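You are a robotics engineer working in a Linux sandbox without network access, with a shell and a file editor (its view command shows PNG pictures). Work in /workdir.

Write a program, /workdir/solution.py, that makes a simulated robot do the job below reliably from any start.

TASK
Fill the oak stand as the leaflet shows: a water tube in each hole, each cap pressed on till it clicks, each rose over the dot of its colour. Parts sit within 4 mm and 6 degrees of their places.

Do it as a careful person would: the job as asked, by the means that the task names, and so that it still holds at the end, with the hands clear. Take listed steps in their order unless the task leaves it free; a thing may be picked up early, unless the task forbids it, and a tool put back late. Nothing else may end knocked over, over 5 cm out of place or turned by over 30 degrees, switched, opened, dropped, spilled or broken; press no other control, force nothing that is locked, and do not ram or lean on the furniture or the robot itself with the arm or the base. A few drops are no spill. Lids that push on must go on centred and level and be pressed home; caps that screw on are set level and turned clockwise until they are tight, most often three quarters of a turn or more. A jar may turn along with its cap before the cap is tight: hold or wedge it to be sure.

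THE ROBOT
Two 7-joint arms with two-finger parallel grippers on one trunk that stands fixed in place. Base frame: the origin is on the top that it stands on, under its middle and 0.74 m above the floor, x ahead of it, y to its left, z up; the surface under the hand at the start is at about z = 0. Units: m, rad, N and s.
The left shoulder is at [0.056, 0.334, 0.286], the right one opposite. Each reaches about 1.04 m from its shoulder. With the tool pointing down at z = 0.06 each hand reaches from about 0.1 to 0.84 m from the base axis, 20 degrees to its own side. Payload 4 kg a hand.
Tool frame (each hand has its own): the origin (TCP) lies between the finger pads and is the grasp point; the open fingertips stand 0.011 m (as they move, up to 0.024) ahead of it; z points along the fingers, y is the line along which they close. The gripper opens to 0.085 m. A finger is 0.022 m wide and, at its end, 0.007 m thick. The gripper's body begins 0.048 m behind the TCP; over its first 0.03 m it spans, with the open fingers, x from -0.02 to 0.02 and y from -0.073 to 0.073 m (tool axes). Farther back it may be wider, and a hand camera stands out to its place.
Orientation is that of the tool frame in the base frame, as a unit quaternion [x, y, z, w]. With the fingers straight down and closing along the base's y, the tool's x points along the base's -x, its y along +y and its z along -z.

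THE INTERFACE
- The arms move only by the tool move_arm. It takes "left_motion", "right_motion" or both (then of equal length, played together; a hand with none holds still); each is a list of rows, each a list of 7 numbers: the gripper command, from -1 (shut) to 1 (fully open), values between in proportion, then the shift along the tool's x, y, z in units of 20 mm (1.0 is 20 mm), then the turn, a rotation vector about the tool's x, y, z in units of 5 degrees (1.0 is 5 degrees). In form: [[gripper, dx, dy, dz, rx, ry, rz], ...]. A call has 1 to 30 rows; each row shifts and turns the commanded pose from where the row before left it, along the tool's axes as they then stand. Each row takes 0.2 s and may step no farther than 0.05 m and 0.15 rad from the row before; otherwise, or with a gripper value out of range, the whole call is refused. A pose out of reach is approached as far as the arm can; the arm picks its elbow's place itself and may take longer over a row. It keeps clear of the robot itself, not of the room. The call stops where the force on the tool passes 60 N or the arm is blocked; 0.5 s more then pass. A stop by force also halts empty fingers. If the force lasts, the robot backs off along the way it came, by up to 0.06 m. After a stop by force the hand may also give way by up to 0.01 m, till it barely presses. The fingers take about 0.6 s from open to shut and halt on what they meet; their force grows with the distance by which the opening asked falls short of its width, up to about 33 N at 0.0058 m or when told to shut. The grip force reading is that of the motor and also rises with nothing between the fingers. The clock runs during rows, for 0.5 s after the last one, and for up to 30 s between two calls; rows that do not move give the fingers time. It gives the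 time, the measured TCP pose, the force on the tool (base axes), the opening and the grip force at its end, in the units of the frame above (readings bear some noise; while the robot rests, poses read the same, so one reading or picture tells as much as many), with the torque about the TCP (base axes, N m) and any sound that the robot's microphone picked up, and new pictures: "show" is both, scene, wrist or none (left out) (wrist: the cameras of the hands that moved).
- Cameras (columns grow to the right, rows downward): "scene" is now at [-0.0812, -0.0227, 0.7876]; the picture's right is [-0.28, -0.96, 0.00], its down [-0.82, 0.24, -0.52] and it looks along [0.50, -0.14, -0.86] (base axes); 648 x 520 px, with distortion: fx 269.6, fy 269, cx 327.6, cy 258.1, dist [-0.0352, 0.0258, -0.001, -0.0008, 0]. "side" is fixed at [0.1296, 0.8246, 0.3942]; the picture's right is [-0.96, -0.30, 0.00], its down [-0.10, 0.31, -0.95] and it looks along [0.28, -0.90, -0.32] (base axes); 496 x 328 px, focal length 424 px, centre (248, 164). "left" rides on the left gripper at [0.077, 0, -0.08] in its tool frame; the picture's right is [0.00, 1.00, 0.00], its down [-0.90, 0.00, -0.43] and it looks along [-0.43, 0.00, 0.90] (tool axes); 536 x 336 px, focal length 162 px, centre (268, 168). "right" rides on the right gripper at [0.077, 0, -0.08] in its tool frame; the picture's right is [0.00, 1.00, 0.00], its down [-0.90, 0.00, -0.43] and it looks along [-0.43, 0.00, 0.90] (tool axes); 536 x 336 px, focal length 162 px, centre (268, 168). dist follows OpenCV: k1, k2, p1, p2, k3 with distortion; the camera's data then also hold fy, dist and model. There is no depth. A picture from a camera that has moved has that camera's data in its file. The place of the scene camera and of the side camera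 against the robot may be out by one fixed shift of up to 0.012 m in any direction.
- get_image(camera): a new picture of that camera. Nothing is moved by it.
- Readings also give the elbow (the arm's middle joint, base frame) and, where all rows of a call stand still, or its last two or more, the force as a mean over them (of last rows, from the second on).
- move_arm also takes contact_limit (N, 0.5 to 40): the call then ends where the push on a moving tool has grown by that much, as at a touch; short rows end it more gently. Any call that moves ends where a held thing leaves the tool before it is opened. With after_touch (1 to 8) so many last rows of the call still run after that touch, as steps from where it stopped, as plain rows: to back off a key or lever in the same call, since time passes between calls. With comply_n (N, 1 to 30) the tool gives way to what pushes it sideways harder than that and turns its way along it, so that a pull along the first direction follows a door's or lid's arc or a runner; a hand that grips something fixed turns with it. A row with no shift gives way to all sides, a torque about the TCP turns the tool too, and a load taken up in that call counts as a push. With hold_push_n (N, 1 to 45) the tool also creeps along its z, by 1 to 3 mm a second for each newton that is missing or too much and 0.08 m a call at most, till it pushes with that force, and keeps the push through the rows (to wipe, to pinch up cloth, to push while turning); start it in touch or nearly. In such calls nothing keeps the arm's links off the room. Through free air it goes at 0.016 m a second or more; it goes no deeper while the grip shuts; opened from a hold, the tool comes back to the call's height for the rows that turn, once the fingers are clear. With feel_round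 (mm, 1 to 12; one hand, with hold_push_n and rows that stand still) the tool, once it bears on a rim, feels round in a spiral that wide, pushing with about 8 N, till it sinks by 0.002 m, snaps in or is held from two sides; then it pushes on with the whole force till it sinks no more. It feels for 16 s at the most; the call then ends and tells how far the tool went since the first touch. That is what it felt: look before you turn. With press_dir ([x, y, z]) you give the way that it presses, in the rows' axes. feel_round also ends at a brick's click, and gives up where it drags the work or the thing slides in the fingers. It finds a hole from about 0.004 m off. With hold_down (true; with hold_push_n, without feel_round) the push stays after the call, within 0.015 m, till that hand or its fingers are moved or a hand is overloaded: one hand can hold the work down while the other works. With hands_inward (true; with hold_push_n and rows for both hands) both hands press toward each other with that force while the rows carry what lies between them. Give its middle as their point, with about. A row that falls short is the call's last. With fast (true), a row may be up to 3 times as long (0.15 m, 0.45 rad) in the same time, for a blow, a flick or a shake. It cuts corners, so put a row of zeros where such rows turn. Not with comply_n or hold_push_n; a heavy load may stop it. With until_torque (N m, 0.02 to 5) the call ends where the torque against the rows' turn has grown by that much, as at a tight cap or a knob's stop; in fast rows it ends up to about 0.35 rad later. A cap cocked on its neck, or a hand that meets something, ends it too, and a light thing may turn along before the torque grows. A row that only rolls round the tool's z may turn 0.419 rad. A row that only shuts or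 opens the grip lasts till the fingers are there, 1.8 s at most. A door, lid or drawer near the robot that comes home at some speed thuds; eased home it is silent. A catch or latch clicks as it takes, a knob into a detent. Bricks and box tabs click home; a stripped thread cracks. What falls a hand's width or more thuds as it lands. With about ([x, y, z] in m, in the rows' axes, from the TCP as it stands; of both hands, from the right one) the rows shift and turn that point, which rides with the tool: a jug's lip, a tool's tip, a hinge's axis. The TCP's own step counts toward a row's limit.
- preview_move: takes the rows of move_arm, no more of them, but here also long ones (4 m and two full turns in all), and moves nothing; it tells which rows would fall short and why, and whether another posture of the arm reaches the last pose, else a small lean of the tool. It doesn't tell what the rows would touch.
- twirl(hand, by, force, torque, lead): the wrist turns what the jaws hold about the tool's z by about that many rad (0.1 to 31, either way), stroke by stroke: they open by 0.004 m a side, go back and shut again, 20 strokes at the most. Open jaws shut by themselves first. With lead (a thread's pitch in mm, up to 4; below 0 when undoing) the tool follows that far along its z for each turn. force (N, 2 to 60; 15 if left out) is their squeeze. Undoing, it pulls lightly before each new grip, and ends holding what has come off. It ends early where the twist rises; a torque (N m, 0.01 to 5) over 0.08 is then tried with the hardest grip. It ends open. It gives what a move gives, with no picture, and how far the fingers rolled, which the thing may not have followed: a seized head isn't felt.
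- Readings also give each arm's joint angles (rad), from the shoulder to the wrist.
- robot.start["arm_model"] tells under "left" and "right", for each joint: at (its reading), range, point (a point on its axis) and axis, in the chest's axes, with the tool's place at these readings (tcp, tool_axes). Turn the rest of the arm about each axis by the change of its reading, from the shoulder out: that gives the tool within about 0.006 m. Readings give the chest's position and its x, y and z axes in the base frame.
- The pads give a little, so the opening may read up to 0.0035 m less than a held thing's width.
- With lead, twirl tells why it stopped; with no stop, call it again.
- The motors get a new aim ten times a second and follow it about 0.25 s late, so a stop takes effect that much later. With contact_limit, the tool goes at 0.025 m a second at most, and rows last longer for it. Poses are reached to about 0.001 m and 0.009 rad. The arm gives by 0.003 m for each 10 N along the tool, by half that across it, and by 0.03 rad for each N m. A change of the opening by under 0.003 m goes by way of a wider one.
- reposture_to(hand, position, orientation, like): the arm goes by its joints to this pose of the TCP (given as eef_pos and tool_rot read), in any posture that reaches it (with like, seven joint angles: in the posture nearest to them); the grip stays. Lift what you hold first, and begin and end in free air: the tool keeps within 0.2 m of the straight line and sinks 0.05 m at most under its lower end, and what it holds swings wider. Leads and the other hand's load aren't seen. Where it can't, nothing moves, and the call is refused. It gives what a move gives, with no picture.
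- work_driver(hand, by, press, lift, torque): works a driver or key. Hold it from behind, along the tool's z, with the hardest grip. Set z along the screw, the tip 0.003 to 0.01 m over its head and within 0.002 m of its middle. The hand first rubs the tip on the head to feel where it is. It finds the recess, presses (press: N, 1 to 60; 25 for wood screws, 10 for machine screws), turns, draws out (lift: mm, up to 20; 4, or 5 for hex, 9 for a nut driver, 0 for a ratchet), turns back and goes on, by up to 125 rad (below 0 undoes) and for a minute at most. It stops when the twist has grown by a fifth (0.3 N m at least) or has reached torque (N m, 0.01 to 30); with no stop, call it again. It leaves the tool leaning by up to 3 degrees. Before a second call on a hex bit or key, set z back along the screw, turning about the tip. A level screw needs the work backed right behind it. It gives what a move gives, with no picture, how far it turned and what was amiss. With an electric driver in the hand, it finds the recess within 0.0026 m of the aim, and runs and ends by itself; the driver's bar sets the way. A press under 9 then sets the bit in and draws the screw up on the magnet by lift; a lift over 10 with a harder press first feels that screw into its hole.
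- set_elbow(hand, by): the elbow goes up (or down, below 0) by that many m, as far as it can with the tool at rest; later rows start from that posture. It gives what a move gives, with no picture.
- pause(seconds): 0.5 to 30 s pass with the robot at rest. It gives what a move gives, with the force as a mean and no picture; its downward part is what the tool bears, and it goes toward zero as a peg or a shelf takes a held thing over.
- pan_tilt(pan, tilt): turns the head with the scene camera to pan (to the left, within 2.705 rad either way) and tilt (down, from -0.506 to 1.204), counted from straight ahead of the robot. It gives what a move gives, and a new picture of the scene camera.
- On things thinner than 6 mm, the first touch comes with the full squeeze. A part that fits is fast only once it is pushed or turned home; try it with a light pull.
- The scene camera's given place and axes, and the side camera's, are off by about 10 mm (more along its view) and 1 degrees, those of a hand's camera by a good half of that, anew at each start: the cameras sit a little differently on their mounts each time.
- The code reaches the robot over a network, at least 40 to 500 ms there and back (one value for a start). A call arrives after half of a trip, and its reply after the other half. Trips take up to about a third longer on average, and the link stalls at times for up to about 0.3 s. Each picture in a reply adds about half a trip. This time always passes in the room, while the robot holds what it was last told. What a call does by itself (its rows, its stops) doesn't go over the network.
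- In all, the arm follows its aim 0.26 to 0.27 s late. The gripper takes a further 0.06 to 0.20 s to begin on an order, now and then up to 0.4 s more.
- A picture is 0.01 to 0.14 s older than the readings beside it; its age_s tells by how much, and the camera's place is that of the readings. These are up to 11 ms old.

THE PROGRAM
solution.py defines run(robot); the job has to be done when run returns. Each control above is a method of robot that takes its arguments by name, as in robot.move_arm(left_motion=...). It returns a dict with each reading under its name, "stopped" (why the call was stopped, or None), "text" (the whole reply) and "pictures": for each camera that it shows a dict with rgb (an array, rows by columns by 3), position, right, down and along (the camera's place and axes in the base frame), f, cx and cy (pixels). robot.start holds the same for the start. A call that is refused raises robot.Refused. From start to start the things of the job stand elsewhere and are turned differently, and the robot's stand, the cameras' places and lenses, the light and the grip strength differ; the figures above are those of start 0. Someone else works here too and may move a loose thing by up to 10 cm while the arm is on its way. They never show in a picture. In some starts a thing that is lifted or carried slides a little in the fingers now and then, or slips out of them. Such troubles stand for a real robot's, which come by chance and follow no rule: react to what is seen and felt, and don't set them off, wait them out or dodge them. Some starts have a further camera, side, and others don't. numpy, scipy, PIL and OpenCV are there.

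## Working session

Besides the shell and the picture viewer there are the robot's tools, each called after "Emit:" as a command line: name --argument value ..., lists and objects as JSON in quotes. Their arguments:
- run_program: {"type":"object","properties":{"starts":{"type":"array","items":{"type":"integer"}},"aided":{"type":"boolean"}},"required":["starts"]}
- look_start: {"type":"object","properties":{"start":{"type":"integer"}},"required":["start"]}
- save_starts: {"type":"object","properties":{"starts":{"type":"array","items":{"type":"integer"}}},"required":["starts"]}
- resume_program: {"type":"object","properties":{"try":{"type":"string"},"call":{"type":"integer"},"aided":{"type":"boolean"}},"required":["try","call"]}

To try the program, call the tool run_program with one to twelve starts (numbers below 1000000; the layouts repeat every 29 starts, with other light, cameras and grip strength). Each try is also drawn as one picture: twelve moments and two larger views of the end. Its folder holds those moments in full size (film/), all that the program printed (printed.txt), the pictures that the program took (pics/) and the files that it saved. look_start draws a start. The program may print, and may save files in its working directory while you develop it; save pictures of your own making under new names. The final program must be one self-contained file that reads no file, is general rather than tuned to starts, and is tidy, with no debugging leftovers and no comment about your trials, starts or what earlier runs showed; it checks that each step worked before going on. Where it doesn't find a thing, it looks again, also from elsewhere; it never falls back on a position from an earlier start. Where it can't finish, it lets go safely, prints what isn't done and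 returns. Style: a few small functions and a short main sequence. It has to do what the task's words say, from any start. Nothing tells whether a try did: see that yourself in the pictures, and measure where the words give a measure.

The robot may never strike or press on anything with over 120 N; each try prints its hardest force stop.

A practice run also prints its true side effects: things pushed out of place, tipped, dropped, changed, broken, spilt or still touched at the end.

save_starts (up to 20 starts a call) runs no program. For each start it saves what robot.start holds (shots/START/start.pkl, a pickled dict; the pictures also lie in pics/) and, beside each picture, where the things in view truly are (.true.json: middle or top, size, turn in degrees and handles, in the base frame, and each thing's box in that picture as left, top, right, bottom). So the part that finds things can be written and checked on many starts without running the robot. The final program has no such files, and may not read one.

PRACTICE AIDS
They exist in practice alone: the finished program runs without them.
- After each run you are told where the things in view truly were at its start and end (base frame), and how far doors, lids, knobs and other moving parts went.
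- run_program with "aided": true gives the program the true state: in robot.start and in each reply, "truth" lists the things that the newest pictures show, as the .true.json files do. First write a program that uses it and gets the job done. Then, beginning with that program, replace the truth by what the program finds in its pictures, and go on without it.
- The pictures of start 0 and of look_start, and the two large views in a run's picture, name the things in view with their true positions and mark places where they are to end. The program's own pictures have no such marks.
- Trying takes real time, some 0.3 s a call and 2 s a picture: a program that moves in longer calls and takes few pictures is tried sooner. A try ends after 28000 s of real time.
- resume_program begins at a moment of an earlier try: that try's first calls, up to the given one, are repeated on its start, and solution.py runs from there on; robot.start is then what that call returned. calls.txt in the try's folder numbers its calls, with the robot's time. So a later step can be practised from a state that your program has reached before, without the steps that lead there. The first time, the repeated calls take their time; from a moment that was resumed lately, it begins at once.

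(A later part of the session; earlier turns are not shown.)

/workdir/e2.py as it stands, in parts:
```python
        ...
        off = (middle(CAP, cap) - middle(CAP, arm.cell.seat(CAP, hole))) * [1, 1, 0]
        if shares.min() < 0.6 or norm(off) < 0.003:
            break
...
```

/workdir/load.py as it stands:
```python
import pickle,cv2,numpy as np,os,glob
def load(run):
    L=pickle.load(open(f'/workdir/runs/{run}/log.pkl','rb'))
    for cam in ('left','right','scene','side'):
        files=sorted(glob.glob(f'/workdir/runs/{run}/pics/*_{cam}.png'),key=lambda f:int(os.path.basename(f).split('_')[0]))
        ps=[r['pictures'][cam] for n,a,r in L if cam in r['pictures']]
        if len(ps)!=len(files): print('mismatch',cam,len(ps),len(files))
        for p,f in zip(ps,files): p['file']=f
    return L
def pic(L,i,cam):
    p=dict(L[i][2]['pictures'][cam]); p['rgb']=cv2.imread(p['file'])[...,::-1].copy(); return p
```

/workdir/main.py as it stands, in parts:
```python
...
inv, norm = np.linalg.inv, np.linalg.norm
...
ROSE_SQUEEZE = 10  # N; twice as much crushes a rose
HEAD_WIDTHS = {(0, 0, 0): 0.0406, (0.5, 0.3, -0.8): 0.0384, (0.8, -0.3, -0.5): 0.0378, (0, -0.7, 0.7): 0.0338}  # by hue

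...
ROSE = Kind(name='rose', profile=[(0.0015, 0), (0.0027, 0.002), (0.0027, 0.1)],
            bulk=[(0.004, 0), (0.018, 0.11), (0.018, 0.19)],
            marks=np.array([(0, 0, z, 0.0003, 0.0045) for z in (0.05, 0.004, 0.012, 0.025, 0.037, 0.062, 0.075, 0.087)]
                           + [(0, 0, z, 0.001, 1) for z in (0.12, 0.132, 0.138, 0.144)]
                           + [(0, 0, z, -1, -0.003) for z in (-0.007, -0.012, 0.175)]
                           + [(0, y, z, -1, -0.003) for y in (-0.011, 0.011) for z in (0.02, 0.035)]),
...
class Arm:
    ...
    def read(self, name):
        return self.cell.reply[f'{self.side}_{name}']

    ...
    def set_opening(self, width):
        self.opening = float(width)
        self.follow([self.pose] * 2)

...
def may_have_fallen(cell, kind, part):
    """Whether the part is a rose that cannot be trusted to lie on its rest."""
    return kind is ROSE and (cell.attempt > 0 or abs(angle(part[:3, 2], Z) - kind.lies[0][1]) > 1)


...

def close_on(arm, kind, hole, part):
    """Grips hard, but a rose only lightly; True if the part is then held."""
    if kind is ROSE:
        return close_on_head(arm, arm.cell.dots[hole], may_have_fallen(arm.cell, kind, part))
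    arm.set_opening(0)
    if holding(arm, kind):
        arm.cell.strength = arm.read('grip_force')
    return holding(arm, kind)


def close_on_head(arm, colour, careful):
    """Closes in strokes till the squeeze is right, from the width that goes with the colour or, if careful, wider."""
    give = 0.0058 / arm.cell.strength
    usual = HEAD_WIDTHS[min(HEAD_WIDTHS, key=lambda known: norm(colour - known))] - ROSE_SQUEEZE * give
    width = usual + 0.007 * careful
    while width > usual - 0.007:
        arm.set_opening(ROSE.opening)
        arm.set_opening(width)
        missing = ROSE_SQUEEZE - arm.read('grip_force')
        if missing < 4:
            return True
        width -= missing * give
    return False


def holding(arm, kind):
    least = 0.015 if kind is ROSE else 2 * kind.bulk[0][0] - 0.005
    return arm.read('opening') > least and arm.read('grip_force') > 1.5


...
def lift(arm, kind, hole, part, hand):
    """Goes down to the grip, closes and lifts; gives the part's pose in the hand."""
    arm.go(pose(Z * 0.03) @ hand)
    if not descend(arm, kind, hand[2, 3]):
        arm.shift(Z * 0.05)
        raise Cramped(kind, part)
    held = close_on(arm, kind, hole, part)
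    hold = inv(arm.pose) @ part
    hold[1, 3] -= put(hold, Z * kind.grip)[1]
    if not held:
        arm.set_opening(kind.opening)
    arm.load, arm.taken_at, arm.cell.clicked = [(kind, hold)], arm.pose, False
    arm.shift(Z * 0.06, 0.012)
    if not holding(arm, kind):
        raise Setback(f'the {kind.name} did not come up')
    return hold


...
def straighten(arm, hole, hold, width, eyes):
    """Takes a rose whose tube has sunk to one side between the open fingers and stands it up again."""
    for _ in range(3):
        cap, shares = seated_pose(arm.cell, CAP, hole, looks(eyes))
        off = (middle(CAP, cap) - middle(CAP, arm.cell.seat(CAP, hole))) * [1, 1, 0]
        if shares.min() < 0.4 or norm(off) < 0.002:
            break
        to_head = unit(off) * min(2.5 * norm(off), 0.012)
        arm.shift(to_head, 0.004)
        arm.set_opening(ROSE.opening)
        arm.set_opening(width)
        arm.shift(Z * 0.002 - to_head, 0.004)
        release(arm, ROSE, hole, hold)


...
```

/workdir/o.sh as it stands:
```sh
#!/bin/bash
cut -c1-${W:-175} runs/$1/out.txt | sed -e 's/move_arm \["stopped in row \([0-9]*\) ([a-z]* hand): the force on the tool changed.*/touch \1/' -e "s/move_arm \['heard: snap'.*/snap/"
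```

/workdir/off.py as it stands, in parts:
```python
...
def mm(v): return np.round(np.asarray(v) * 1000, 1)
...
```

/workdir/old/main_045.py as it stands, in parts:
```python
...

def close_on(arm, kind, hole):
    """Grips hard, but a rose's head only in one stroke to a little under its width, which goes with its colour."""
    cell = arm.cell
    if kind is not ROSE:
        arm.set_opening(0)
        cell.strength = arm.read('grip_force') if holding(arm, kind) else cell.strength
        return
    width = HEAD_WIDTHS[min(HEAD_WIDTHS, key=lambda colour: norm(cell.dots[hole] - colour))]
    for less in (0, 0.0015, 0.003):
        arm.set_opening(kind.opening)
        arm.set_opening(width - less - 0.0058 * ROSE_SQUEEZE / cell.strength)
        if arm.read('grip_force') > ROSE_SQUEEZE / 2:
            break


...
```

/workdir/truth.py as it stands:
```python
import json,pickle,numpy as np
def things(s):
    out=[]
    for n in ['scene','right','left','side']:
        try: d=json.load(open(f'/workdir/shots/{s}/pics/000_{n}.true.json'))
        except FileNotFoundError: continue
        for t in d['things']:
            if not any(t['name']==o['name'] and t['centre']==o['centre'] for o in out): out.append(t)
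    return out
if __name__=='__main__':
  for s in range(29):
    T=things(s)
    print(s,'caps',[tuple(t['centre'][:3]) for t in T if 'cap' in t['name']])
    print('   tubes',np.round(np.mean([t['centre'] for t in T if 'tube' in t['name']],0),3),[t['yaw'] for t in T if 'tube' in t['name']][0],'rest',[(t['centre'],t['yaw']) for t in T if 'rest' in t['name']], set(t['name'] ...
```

```bash
cd /workdir; W=190 ./o.sh 056_start297 | grep -v "watch\|is_seated\|hollow\|measure tube\|seated tube\|RECOUNT" | sed -n '12,200p' | cut -c1-190; python3 - <<'E'
from off import *
L=load('056_start297')
for i,(n,a,r) in enumerate(L):
    if n=='preview_move': continue
    ex=[l[:90] for l in r['text'].split('\n') if 'heard' in l or 'stopped' in l]
    for s in ('left','right'):
        if s+'_motion' in a and (r[s+'_grip_force']>3 or ex or norm(r[s+'_force'])>3) and 50<i<330: print(i,s,mm(r[s+'_eef_pos']),'cmd %.1f'%((a[s+'_motion'][-1][0]+1)*42.5),mm(r[s+'_opening']),r[s+'_grip_force'],r[s+'_force'],ex)
E
```

```text
56   seated cap [-2.7 -0.5 -0. ] [0.82 0.9 ] err [-0.4 -0.4 -0.5] true tilt 3
65   seated cap [-0.2  0.2  0. ] [0.92 0.9 ] err [-0.1 -0.8 -0.5] true tilt 0
68   seated rose [ 3.3 -1.4 -0.1] [0.72] err [ 4.4 -2.4 -1.1] true tilt 1
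68 STATE [3, 2, 2, 2, 2] t=886 cpu 2
72 PICK rose 1 right (0, -90) [ 370.6 -229.4   32.1] lean 93.5@8 t=895
73   measure rose [ 366.  -226.3   32.3] lean 93.5@6 moved [ 0.   2.2 -4.1] turned 1.8 [0.97] err [-0.7 -0.   0.5] true tilt 94
76   measure rose [ 366.3 -226.3   32.3] lean 93.5@7 moved [-0.   0.3  0.3] turned 0.4 [0.91 1.  ] err [-0.5  0.7  0.5] true tilt 94
78     . touch 15
81   closed 36.9 40.3 15.8
82   picked 40.3 16.3
85     . move_arm ['heard: thud, thud']
85 DROPPED [ 492.5 -184.8  158.3]
85 SETBACK dropped on purpose
96   seated cap [0.6 0.7 0.8] [1.] err [-0.3 -0.2  0.3] true tilt 0
96   seated rose [0. 0. 0.] [0.] err [  1.1 -72.9  -1. ] true tilt 1
96   seated rose [-0.2 -0.4 -0. ] [0.01] err [  0.9 -73.3  -1. ] true tilt 1
118 STOCK 6 r[418, -221, 26]1/0.07 r[464, -361, 26]4/0.08 r[465, -298, 26]3/0.01 r[470, -514, 26]2/0.13
118 STATE [3, 2, 2, 2, 2] t=971 cpu 20
123 PICK rose 1 right (0, -90) [ 395.4 -313.4   32.1] lean 93.5@76 t=998
124   measure rose [ 390.5 -317.3   40.4] lean 97.1@74 moved [-4.9  2.  -5.6] turned 4.1 [0.93 1.  ] err [ 0.6  0.3 -0.3] true tilt 97
127   measure rose [ 390.4 -317.5   40.4] lean 97.0@74 moved [-0.  -0.1 -0.2] turned 0.1 [0.93 1.   1.  ] err [ 0.7  0.1 -0.2] true tilt 97
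135     . move_arm ['stopped in row 2 (right hand): the held thing left the tool; the commanded pose is now the measured one']
143   closed 37.3 39.7 6.8
144   picked 39.2 8.0
146   carried [271.2 -68.1 309.3] cam -118 39.2 7.2 [ 0.1  0.7  0.1  2.1 -1.   1.8 -0.3]
150   measure rose [264.5 -54.8 140.4] lean 1.1@-91 moved [ 0.5 -0.4 -1. ] turned 1.2 [0.94 0.93] err [ 0.5  0.4 -0.7] true tilt 1
155   push True foot [ -0.5  -2.7 -79.4] F [-0.1, 0.2, -0.3]
156   seated rose [ 1.8 -1.8 -0. ] [0.76] err [ 2.9  1.3 -3. ] true tilt 0
160   seated cap [-1.8 -1.  -0.1] [0.77 0.93] err [ 0.2 -0.1 -0.6] true tilt 2
163     . move_arm ['stopped in row 2 (right hand): the held thing left the tool; the commanded pose is now the measured one']
164     . move_arm ['stopped in row 2 (right hand): the held thing left the tool; the commanded pose is now the measured one']
168   seated cap [-0.3 -0.4 -0.2] [0.73 0.93] err [-0.3 -0.4 -0.7] true tilt 0
171   seated rose [0. 0. 0.] [0.] err [ 3.1  0.1 -1. ] true tilt 2
171   seated rose [ 0.3  0.3 -0. ] [0.62] err [ 3.4  0.4 -1. ] true tilt 2
171 STATE [3, 3, 2, 2, 2] t=1068 cpu 21
175 PICK rose 2 right (0, -90) [ 375.2 -521.    32.1] lean 93.5@4 t=1077
176   measure rose [ 376.3 -520.1   32. ] lean 93.5@3 moved [ 0.  -0.2  1.2] turned 1.1 [0.96] err [-1.   1.7 -0.8] true tilt 94
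179   measure rose [ 376.4 -520.    32. ] lean 93.5@3 moved [-0.   0.2  0.1] turned 0.1 [0.95 1.  ] err [-0.9  1.9 -0.8] true tilt 94
181     . touch 15
184   closed 36.3 39.2 12.7
185   picked 39.2 13.0
188     . move_arm ['heard: thud, thud']
188 DROPPED [ 409.7 -326.9  219.5]
188 SETBACK dropped on purpose
200   seated cap [0.6 1.3 0.6] [1.] err [0.7 0.4 0.1] true tilt 0
200   seated rose [0. 0. 0.] [0.] err [  3.1 -71.9  -1. ] true tilt 2
200   seated rose [0. 0. 0.] [0.] err [  3.1 -71.9  -1. ] true tilt 2
222 STOCK 6 r[465, -298, 26]3/0.03 r[307, -405, 15]2/0.10 r[464, -361, 26]4/0.09
222 STATE [3, 3, 2, 2, 2] t=1155 cpu 36
227 PICK rose 2 right (5, -90) [ 297.3 -499.5    4.8] lean 84.0@84 t=1179
228   measure rose [ 302.7 -499.7   15.5] lean 89.4@87 moved [-5.9 -2.4  1.1] turned 6.4 [1. 1.] err [-2.1 -0.8  0.5] true tilt 89
231   measure rose [ 302.7 -499.5   15.7] lean 89.6@87 moved [-0.1 -0.2  0.2] turned 0.3 [0.95 1.   1.  ] err [-1.6 -0.6  0.4] true tilt 89
245   closed 37.4 36.3 29.7
246     . move_arm ['stopped in row 2 (right hand): the held thing left the tool; the commanded pose is now the measured one']
246 SETBACK the rose did not come up
269 STOCK 6 r[465, -295, 26]3/0.02 r[464, -361, 26]4/0.10 r[309, -408, 15]2/0.13
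269 STATE [3, 3, 2, 2, 2] t=1240 cpu 51
274 PICK rose 2 right (5, -90) [ 305.8 -502.2    4.8] lean 84.0@88 t=1265
275   measure rose [ 308.7 -500.    15.1] lean 89.5@90 moved [-5.2 -1.2  3.1] turned 5.9 [1. 1.] err [-2.2 -1.  -0.1] true tilt 89
278   measure rose [ 308.7 -499.8   15.2] lean 89.5@90 moved [-0.1 -0.2  0.1] turned 0.3 [1. 1. 1.] err [-1.7 -0.8 -0. ] true tilt 89
294   closed 35.2 37.1 8.0
295   picked 36.8 7.3
297   carried [ 271.7 -138.   309. ] cam -163 36.8 8.0 [-0.2  0.7 -0.   2.  -0.8  1.8 -0.3]
301   measure rose [ 264.9 -128.5  141.7] lean 0.3@-83 moved [0.2 0.5 0.5] turned 0.5 [1. 1.] err [-2.1 -1.  -0.4] true tilt 0
305   push True foot [ -0.1  -0.7 -80.4] F [-0.7, 0.0, 0.1]
306   seated rose [-0.5 -0.2 -0. ] [0.88] err [-2.4 -0.1 -2. ] true tilt 0
313   seated cap [-0.3  0.4 -0.4] [0.9  0.93] err [-0.2  0.4 -0.9] true tilt 0
316   seated rose [0. 0. 0.] [0.] err [-1.9 -1.9 -1. ] true tilt 1
316   seated rose [-0.6  1.3 -0. ] [0.88] err [-2.5 -0.7 -1. ] true tilt 1
316 STATE [3, 3, 3, 2, 2] t=1326 cpu 52
320 PICK rose 3 right (355, -90) [ 370.1 -295.    32.1] lean 93.5@0 t=1337
321   measure rose [ 368.5 -299.1   32.2] lean 93.5@1 moved [-0.  -3.  -1.6] turned 1.3 [0.97] err [-0.7 -1.  -0.6] true tilt 94
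324   measure rose [ 368.6 -299.1   32.1] lean 93.5@2 moved [-0.   0.4  0.1] turned 0.4 [0.97 0.85] err [-0.6 -0.3 -0.7] true tilt 94
328   closed 36.3 39.3 10.5
329   picked 39.3 10.4
332     . move_arm ['heard: thud']
332 DROPPED [ 325.2 -228.7  271.8]
332 SETBACK dropped on purpose
343   seated cap [0.4 1.2 1.5] [1.] err [1.5 1.3 1. ] true tilt 0
343   seated rose [-1.6  3.3 -0.1] [0.08] err [ -3.5 -70.7  -1.1] true tilt 1
343   seated rose [0. 0. 0.] [0.] err [ -1.9 -73.9  -1. ] true tilt 1
365 STOCK 6 r[40, -211, 15]3/0.02 r[457, -364, 26]4/0.07
365 STATE [3, 3, 3, 2, 2] t=1412 cpu 66
369 SETBACK there is no room at the rose
377 RAKE [ -28.3 -145.5    4.8] lean 84.0@-44 err [-4.3  1.9 -2.3] true tilt 91
397 STOCK 6 r[40, -211, 15]3/0.02 r[457, -364, 26]4/0.10
397 STATE [3, 3, 3, 2, 2] t=1477 cpu 82
401 SETBACK there is no room at the rose
409 RAKE [ -28.3 -145.5    4.8] lean 84.0@-44 err [-4.3  1.9 -2.3] true tilt 91
417   seated cap [-0.6 -0.1  1.1] [0.68] err [ 0.4 -0.1  0.6] true tilt 0
417   seated rose [-3.4  3.6 -0.1] [0.14] err [ -5.3 -70.4  -1.1] true tilt 1
417   seated rose [ 0.1  1.5 -0. ] [0.04] err [ -1.8 -72.5  -1. ] true tilt 1
439 STOCK 6 r[40, -211, 15]3/0.02 r[462, -364, 26]4/0.08
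439 STATE [3, 3, 3, 2, 2] t=1561 cpu 98
443 SETBACK there is no room at the rose
451 RAKE [ -28.3 -145.5    4.8] lean 84.0@-44 err [-4.3  1.9 -2.3] true tilt 91
459   seated cap [0.5 1.3 1.4] [1.] err [1.6 1.4 0.9] true tilt 0
459   seated rose [-0.6  2.2 -0. ] [0.08] err [ -2.5 -71.7  -1. ] true tilt 1
459   seated rose [0. 0. 0.] [0.] err [ -1.9 -73.9  -1. ] true tilt 1
481 STOCK 6 r[42, -214, 15]3/0.02 r[464, -364, 26]4/0.06
481 STATE [3, 3, 3, 2, 2] t=1649 cpu 112
485 SETBACK there is no room at the rose
52 right [280.3   4.9 183.1] cmd 32.2 33.6 7.5 [0.3, 0.1, -0.3] []
53 right [279.2   5.  182.8] cmd 32.2 33.6 7.8 [0.0, -0.3, -0.5] []
59 right [273.1   4.2 182.6] cmd 32.2 33.5 4.9 [-0.7, 0.3, 0.1] []
60 right [278.9   5.  184.2] cmd 32.2 33.5 4.0 [-0.7, -0.1, 0.3] []
61 right [280.3   4.8 184.5] cmd 32.2 33.5 5.0 [-1.5, -0.3, 0.2] []
62 right [279.5   4.8 184.3] cmd 32.2 33.5 4.0 [0.8, 0.5, 0.3] []
78 right [ 532.8 -206.4   35.2] cmd 52.0 51.9 0.5 [-0.8, 1.5, 0.8] ['stopped in row 15 (right hand): the force on the tool changed by as much as was asked; the']
81 right [ 532.4 -207.1   37.3] cmd 36.9 40.3 15.8 [-0.4, -0.6, -0.1] []
82 right [ 533.  -206.2   96.8] cmd 36.9 40.3 16.3 [-0.3, 0.1, -0.1] []
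84 right [ 492.4 -184.9  159.4] cmd 36.9 40.3 15.9 [-0.6, 0.8, 0.0] []
85 right [ 492.5 -184.8  158.3] cmd 60.0 59.9 0.1 [-1.0, -0.1, -0.2] ['heard: thud, thud']
135 right [ 436.6 -156.1   31.1] cmd 41.3 42.0 0.4 [-0.2, 0.2, -0.3] ['stopped in row 2 (right hand): the held thing left the tool; the commanded pose is now the']
139 right [ 436.6 -156.    31.3] cmd 38.7 40.4 4.5 [-0.5, 0.1, 0.5] []
141 right [ 436.4 -155.9   31.4] cmd 37.9 40.0 6.0 [-0.5, 0.0, 0.9] []
143 right [ 436.6 -155.9   31.5] cmd 37.3 39.7 6.8 [-0.2, 0.1, 1.1] []
144 right [ 436.6 -155.2   90.6] cmd 37.3 39.2 8.0 [1.0, -0.8, 0.0] []
146 right [271.2 -68.1 309.3] cmd 37.3 39.2 7.2 [-0.5, -0.4, -0.8] []
149 right [271.2 -68.2 309.2] cmd 37.3 39.2 8.3 [-0.6, 0.7, -0.7] []
151 right [272.  -67.3 271. ] cmd 37.3 39.2 7.4 [0.6, -0.2, -0.1] []
152 right [273.  -68.9 271.3] cmd 37.3 39.2 7.2 [-0.9, 0.1, 0.4] []
153 right [271.8 -68.8 271.4] cmd 37.3 39.2 7.7 [0.2, -0.3, -0.1] []
154 right [272.  -70.3 211.1] cmd 37.3 39.2 7.3 [0.1, 0.1, 0.1] []
155 right [271.7 -71.1 185.6] cmd 37.3 39.2 8.1 [-0.1, 0.2, -0.3] []
157 right [272.3 -67.9 185.5] cmd 37.3 39.2 7.5 [0.1, 0.0, 0.6] []
163 right [267.4 -71.  185.1] cmd 37.3 39.2 4.0 [0.1, 0.2, 0.4] ['stopped in row 2 (right hand): the held thing left the tool; the commanded pose is now the']
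164 right [273.  -68.3 187.6] cmd 37.3 37.9 1.7 [-0.7, -0.4, -0.7] ['stopped in row 2 (right hand): the held thing left the tool; the commanded pose is now the']
181 right [ 544.7 -511.8   34.8] cmd 52.0 52.2 0.0 [0.3, 0.0, 0.5] ['stopped in row 15 (right hand): the force on the tool changed by as much as was asked; the']
184 right [ 544.3 -511.6   37. ] cmd 36.3 39.2 12.7 [0.2, -0.1, 0.2] []
185 right [ 544.2 -511.3   97.5] cmd 36.3 39.2 13.0 [0.0, -0.2, 0.5] []
187 right [ 409.5 -326.7  219.7] cmd 36.3 39.2 12.7 [-1.1, 0.1, -0.5] []
188 right [ 409.7 -326.9  219.5] cmd 60.0 60.5 0.1 [0.3, -0.5, 0.1] ['heard: thud, thud']
241 right [ 312.3 -331.7   27.5] cmd 39.1 40.5 3.9 [-0.6, -0.8, 0.4] []
243 right [ 312.3 -331.8   27.6] cmd 38.2 39.9 5.1 [0.4, -0.4, 0.3] []
245 right [ 312.4 -331.9   28.1] cmd 37.4 36.3 29.7 [-0.2, 0.1, 1.1] []
246 right [ 312.7 -332.5   28.4] cmd 37.4 39.8 0.0 [0.6, -0.1, 0.2] ['stopped in row 2 (right hand): the held thing left the tool; the commanded pose is now the']
292 right [ 311.3 -332.3   27.2] cmd 36.1 37.7 4.0 [0.7, 0.0, 0.3] []
294 right [ 311.3 -332.3   27.2] cmd 35.2 37.1 8.0 [-0.1, -0.2, 0.4] []
295 right [ 311.4 -332.4   87.4] cmd 35.2 36.8 7.3 [1.1, 0.9, 0.2] []
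297 right [ 271.7 -138.   309. ] cmd 35.2 36.8 8.0 [-0.7, -0.6, -0.5] []
300 right [ 271.6 -138.   308.8] cmd 35.2 36.8 8.2 [-0.2, -0.2, -1.0] []
302 right [ 272.4 -138.8  269.8] cmd 35.2 36.8 8.0 [0.6, -0.5, 0.7] []
303 right [ 271.  -138.6  269.1] cmd 35.2 36.8 8.0 [1.2, 0.1, -0.2] []
304 right [ 270.9 -138.8  208.1] cmd 35.2 36.8 7.7 [-0.4, 0.1, -1.3] []
305 right [ 270.8 -138.9  182.9] cmd 35.2 36.8 7.7 [-0.7, 0.0, 0.1] []
307 right [ 270.8 -138.9  183. ] cmd 35.2 36.8 7.9 [-1.0, 0.0, 0.0] []
308 right [ 272.7 -137.9  182.8] cmd 35.2 36.8 7.9 [0.1, 0.9, -1.1] []
309 right [ 271.3 -138.9  182.5] cmd 35.2 36.8 7.9 [0.2, -0.4, -1.0] []
310 right [ 271.3 -138.8  182.6] cmd 35.2 36.8 7.1 [0.3, 0.6, -0.7] []
328 right [ 536.3 -292.4   33.7] cmd 36.3 39.3 10.5 [-0.9, -0.3, 2.2] []
329 right [ 536.  -292.3   93.5] cmd 36.3 39.3 10.4 [-0.9, -0.5, -0.8] []
```

```bash
cd /workdir; python3 - <<'E'
from off import *
import glob,os
L=load('056_start297')
for lo,hi in ((129,144),(233,247),(160,166)):
    for i in range(lo,hi):
        n,a,r=L[i]
        if 'right_motion' in a and n=='move_arm': print(i,'dt %.1f'%(r['time']-L[i-1][2]['time']),'cmd %.1f'%((a['right_motion'][-1][0]+1)*42.5),mm(r['right_opening']),r['right_grip_force'],'LEFT' if 'left the tool' in r['text'] else '',end=' | ')
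    print('\n')
print('all rose strokes: from, cmd, opening, force, dt')
for d in sorted(glob.glob('runs/04[2-9]_*')+glob.glob('runs/05[1-6]_*')):
    try: L=load(os.path.basename(d))
    except Exception: continue
    out=[]
    for i in range(1,len(L)):
        n,a,r=L[i]
        for s in ('left','right'):
            m=a.get(s+'_motion')
            if n=='move_arm' and m and len(m)==2 and not any(abs(x)>1e-3 for x in m[0][1:]) and 28<(m[0][0]+1)*42.5<47 and abs((m[0][0]+1)*42.5-40)>0.01:
                dt=r['time']-L[i-1][2]['time']
                if r[s+'_grip_force']>0.6 or 'left the tool' in r['text']: out.append('%.1f>%.1f/%.0f/%.1f%s'%((m[0][0]+1)*42.5,r[s+'_opening']*1000,r[s+'_grip_force'],dt,'!' if 'left the tool' in r['text'] else ''))
    print(d[5:],*out)
E
```

```text
129 dt 3.8 cmd 52.0 52.1 0.0  | 130 dt 1.0 cmd 52.0 52.1 0.0  | 131 dt 1.3 cmd 43.9 44.1 0.1  | 132 dt 1.2 cmd 52.0 52.2 0.1  | 133 dt 1.2 cmd 42.4 43.2 2.3  | 134 dt 1.2 cmd 52.0 53.1 0.1  | 135 dt 2.1 cmd 41.3 42.0 0.4 LEFT | 136 dt 1.2 cmd 52.0 51.8 0.0  | 137 dt 1.3 cmd 39.8 41.1 2.6  | 138 dt 1.2 cmd 52.0 52.5 0.0  | 139 dt 1.4 cmd 38.7 40.4 4.5  | 140 dt 1.3 cmd 52.0 52.5 0.1  | 141 dt 1.2 cmd 37.9 40.0 6.0  | 142 dt 1.2 cmd 52.0 51.9 0.0  | 143 dt 1.7 cmd 37.3 39.7 6.8  | 

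233 dt 3.6 cmd 52.0 52.4 0.1  | 234 dt 1.1 cmd 52.0 52.4 0.0  | 235 dt 1.2 cmd 43.3 43.3 0.1  | 236 dt 1.2 cmd 52.0 52.5 0.1  | 237 dt 1.3 cmd 41.8 42.4 0.1  | 238 dt 1.4 cmd 52.0 52.5 0.0  | 239 dt 1.2 cmd 40.3 40.7 1.8  | 240 dt 1.2 cmd 52.0 51.7 0.2  | 241 dt 1.3 cmd 39.1 40.5 3.9  | 242 dt 1.2 cmd 52.0 51.5 0.1  | 243 dt 1.2 cmd 38.2 39.9 5.1  | 244 dt 1.4 cmd 52.0 52.4 0.1  | 245 dt 1.3 cmd 37.4 36.3 29.7  | 246 dt 0.8 cmd 37.4 39.8 0.0 LEFT | 

161 dt 1.1 cmd 60.0 60.1 0.1  | 162 dt 1.2 cmd 52.0 52.1 0.1  | 163 dt 2.3 cmd 37.3 39.2 4.0 LEFT | 164 dt 1.7 cmd 37.3 37.9 1.7 LEFT | 165 dt 0.8 cmd 37.3 37.9 2.7  | 

all rose strokes: from, cmd, opening, force, dt
042_start323 38.3>41.5/5/1.4 36.1>40.2/10/1.2 35.5>39.2/8/1.4 35.5>40.1/9/1.4 31.5>35.7/7/1.4
042_start327 39.3>42.9/13/2.3 37.1>39.5/7/1.5 36.5>39.3/12/1.6 36.5>39.5/10/1.7 32.5>35.1/8/1.8
042_start328 39.1>42.4/10/1.2 36.9>40.2/9/1.4 36.3>39.7/9/1.4 36.3>39.6/9/1.4 32.3>35.2/7/1.4
042_start331 38.9>42.9/10/1.9 36.7>40.7/12/1.4 36.1>39.5/8/1.2 36.1>39.4/8/1.5 32.1>34.9/8/1.7
042_start339 38.3>42.1/10/2.3 36.1>40.4/14/1.6 35.5>39.2/10/2.1 35.5>39.7/11/2.1 31.5>34.7/10/1.9
042_start341 38.9>42.5/8/1.3 38.9>41.7/7/1.3 36.7>40.3/9/1.9 36.7>40.5/9/1.3 36.1>39.5/8/1.6 36.1>38.7/6/1.5 36.1>39.9/8/1.5 32.1>37.1/14/2.1
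043_start341
044_start341
045_start295 39.2>41.4/10/2.0 37.0>39.9/12/2.0 36.4>38.9/12/2.1 36.4>39.6/10/1.8 32.4>34.5/8/2.0
045_start297 39.1>41.8/11/2.0 39.1>40.9/8/1.6 36.9>40.4/13/2.2 36.3>39.0/14/1.8 36.3>39.5/11/1.7 32.3>34.9/13/2.0
045_start300 39.1>42.4/13/1.8 36.9>40.2/14/1.3 36.3>39.1/10/1.3 36.3>39.7/10/2.0 32.3>34.6/8/1.2
045_start303 39.3>41.8/9/2.1 37.1>40.0/12/2.1 36.5>38.9/10/2.4 36.5>39.1/8/2.1 32.5>34.2/9/1.3
045_start308 39.1>42.7/11/1.3 36.9>40.3/12/1.9 36.3>39.2/9/1.4 36.3>39.9/8/1.6 32.3>35.2/7/1.6
045_start314 39.1>42.8/12/2.1 36.9>39.9/7/1.3 36.3>39.1/9/1.4 36.3>39.7/8/1.6 32.3>34.9/9/1.6
046_start297 36.1>36.9/1/1.4 39.1>43.4/1/2.0 37.6>38.4/1/1.5 36.1>37.1/2/1.2
047_start297 37.6>38.3/3/1.2 36.1>38.1/6/1.4
049_start297 38.8>39.0/1/1.5 37.4>37.4/1/1.3 38.6>39.0/1/1.5 37.3>38.2/1/1.2 46.1>46.9/1/1.3 44.7>45.3/2/1.2 43.5>44.1/2/1.3 42.3>43.1/2/1.2 41.1>41.6/1/1.3 39.8>39.8/2/1.2 38.5>38.2/1/1.2 37.1>37.9/1/1.2 46.1>47.6/5/1.2 45.3>46.3/3/1.2 44.2>44.3/1/1.3 42.9>43.6/1/1.2 41.6>42.8/3/1.2 40.6>41.4/3/1.2 39.5>40.1/1/1.5 38.1>39.3/2/1.2
051_start297 42.5>43.2/1/1.1 36.0>38.5/10/1.9
052_start297 46.1>46.5/1/1.2 37.4>38.4/1/1.2 36.0>37.1/5/1.3 35.2>37.1/6/1.7
053_start297 41.7>42.1/1/1.2 37.4>37.9/1/2.0! 36.0>37.2/3/1.4 35.0>36.6/7/1.4 36.9>40.1/16/1.9 36.9>39.5/10/2.0 36.9>38.7/8/1.6
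055_start297 46.1>46.5/1/1.2 38.8>38.6/1/1.2 37.4>37.8/1/2.0! 36.0>37.6/4/1.2 35.1>37.1/5/1.4 34.4>36.5/8/1.4 36.9>40.3/14/1.9
056_start297 35.9>36.3/1/1.2 34.6>36.1/4/1.5 33.7>34.5/4/2.0 32.8>34.5/6/1.5 32.2>33.6/7/1.4 32.2>33.5/5/1.4 36.9>40.3/16/2.2 42.4>43.2/2/1.2 41.3>42.0/0/2.1! 39.8>41.1/3/1.3 38.7>40.4/4/1.4 37.9>40.0/6/1.2 37.3>39.7/7/1.7 37.3>39.2/4/2.3! 36.3>39.2/13/1.9 40.3>40.7/2/1.2 39.1>40.5/4/1.3 38.2>39.9/5/1.2 37.4>36.3/30/1.3 37.3>38.2/2/1.2 36.1>37.7/4/1.4 35.2>37.1/8/1.4 36.3>39.3/10/1.8
```

```bash
cd /workdir; python3 - <<'E'
s=open('main.py').read()
def rep(a,b):
    global s
    assert s.count(a)==1,(s.count(a),a)
    s=s.replace(a,b)
a=s.index("def close_on_head("); b=s.index("def holding(")
s=s[:a]+'''def close_on_head(arm, colour):
    """Closes in one stroke to a little under the width that goes with the colour; again, narrower, if that is slack."""
    width = HEAD_WIDTHS[min(HEAD_WIDTHS, key=lambda known: norm(colour - known))]
    width -= 0.0058 * ROSE_SQUEEZE / arm.cell.strength
    for _ in range(4):
        arm.set_opening(ROSE.opening)
        arm.set_opening(width)
        if arm.read('grip_force') > ROSE_SQUEEZE / 2:
            return True
        width -= (ROSE_SQUEEZE - arm.read('grip_force')) * HEAD_GIVE
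    return False


'''+s[b:]
rep("def close_on(arm, kind, hole, part):","def close_on(arm, kind, hole):")
rep("close_on_head(arm, arm.cell.dots[hole], may_have_fallen(arm.cell, kind, part))","close_on_head(arm, arm.cell.dots[hole])")
rep("held = close_on(arm, kind, hole, part)","held = close_on(arm, kind, hole)")
rep("norm(off) < 0.002:","norm(off) < 0.003:")
rep("HEAD_WIDTHS = {","HEAD_GIVE = 0.00027  # m that the fingers close on a rose's head for each N\nHEAD_WIDTHS = {")
open('main.py','w').write(s)
E
awk 'length>120' main.py; python3 -c "import main"; grep -n "close_on\|careful\|claim(" main.py; diff old/main_054.py main.py | grep -c '^[<>]'; cp main.py solution.py; cp main.py old/main_057.py
```

```text
239:    def claim(self, points):
466:        claim(ROSE_HEAD if kind is ROSE else kind.bulk, parts[-1], views)
469:        claim(kind.bulk, part, views)
473:def claim(bulk, part, views):
475:        view.claim(put(part, lathe([(radius * 1.5, z) for radius, z in bulk])))
755:        view.claim(put(cell.furniture[-1][0], corners([0, 0.42, 0.28]) - 0.05 * X + 0.012 * Z))
756:        view.claim(put(cell.far_corner()[0], corners([0.07, 0.12, 0.17])))
758:        claim(kind.bulk, part, views)
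940:def close_on(arm, kind, hole):
943:        return close_on_head(arm, arm.cell.dots[hole])
950:def close_on_head(arm, colour):
1007:    held = close_on(arm, kind, hole)
76
```

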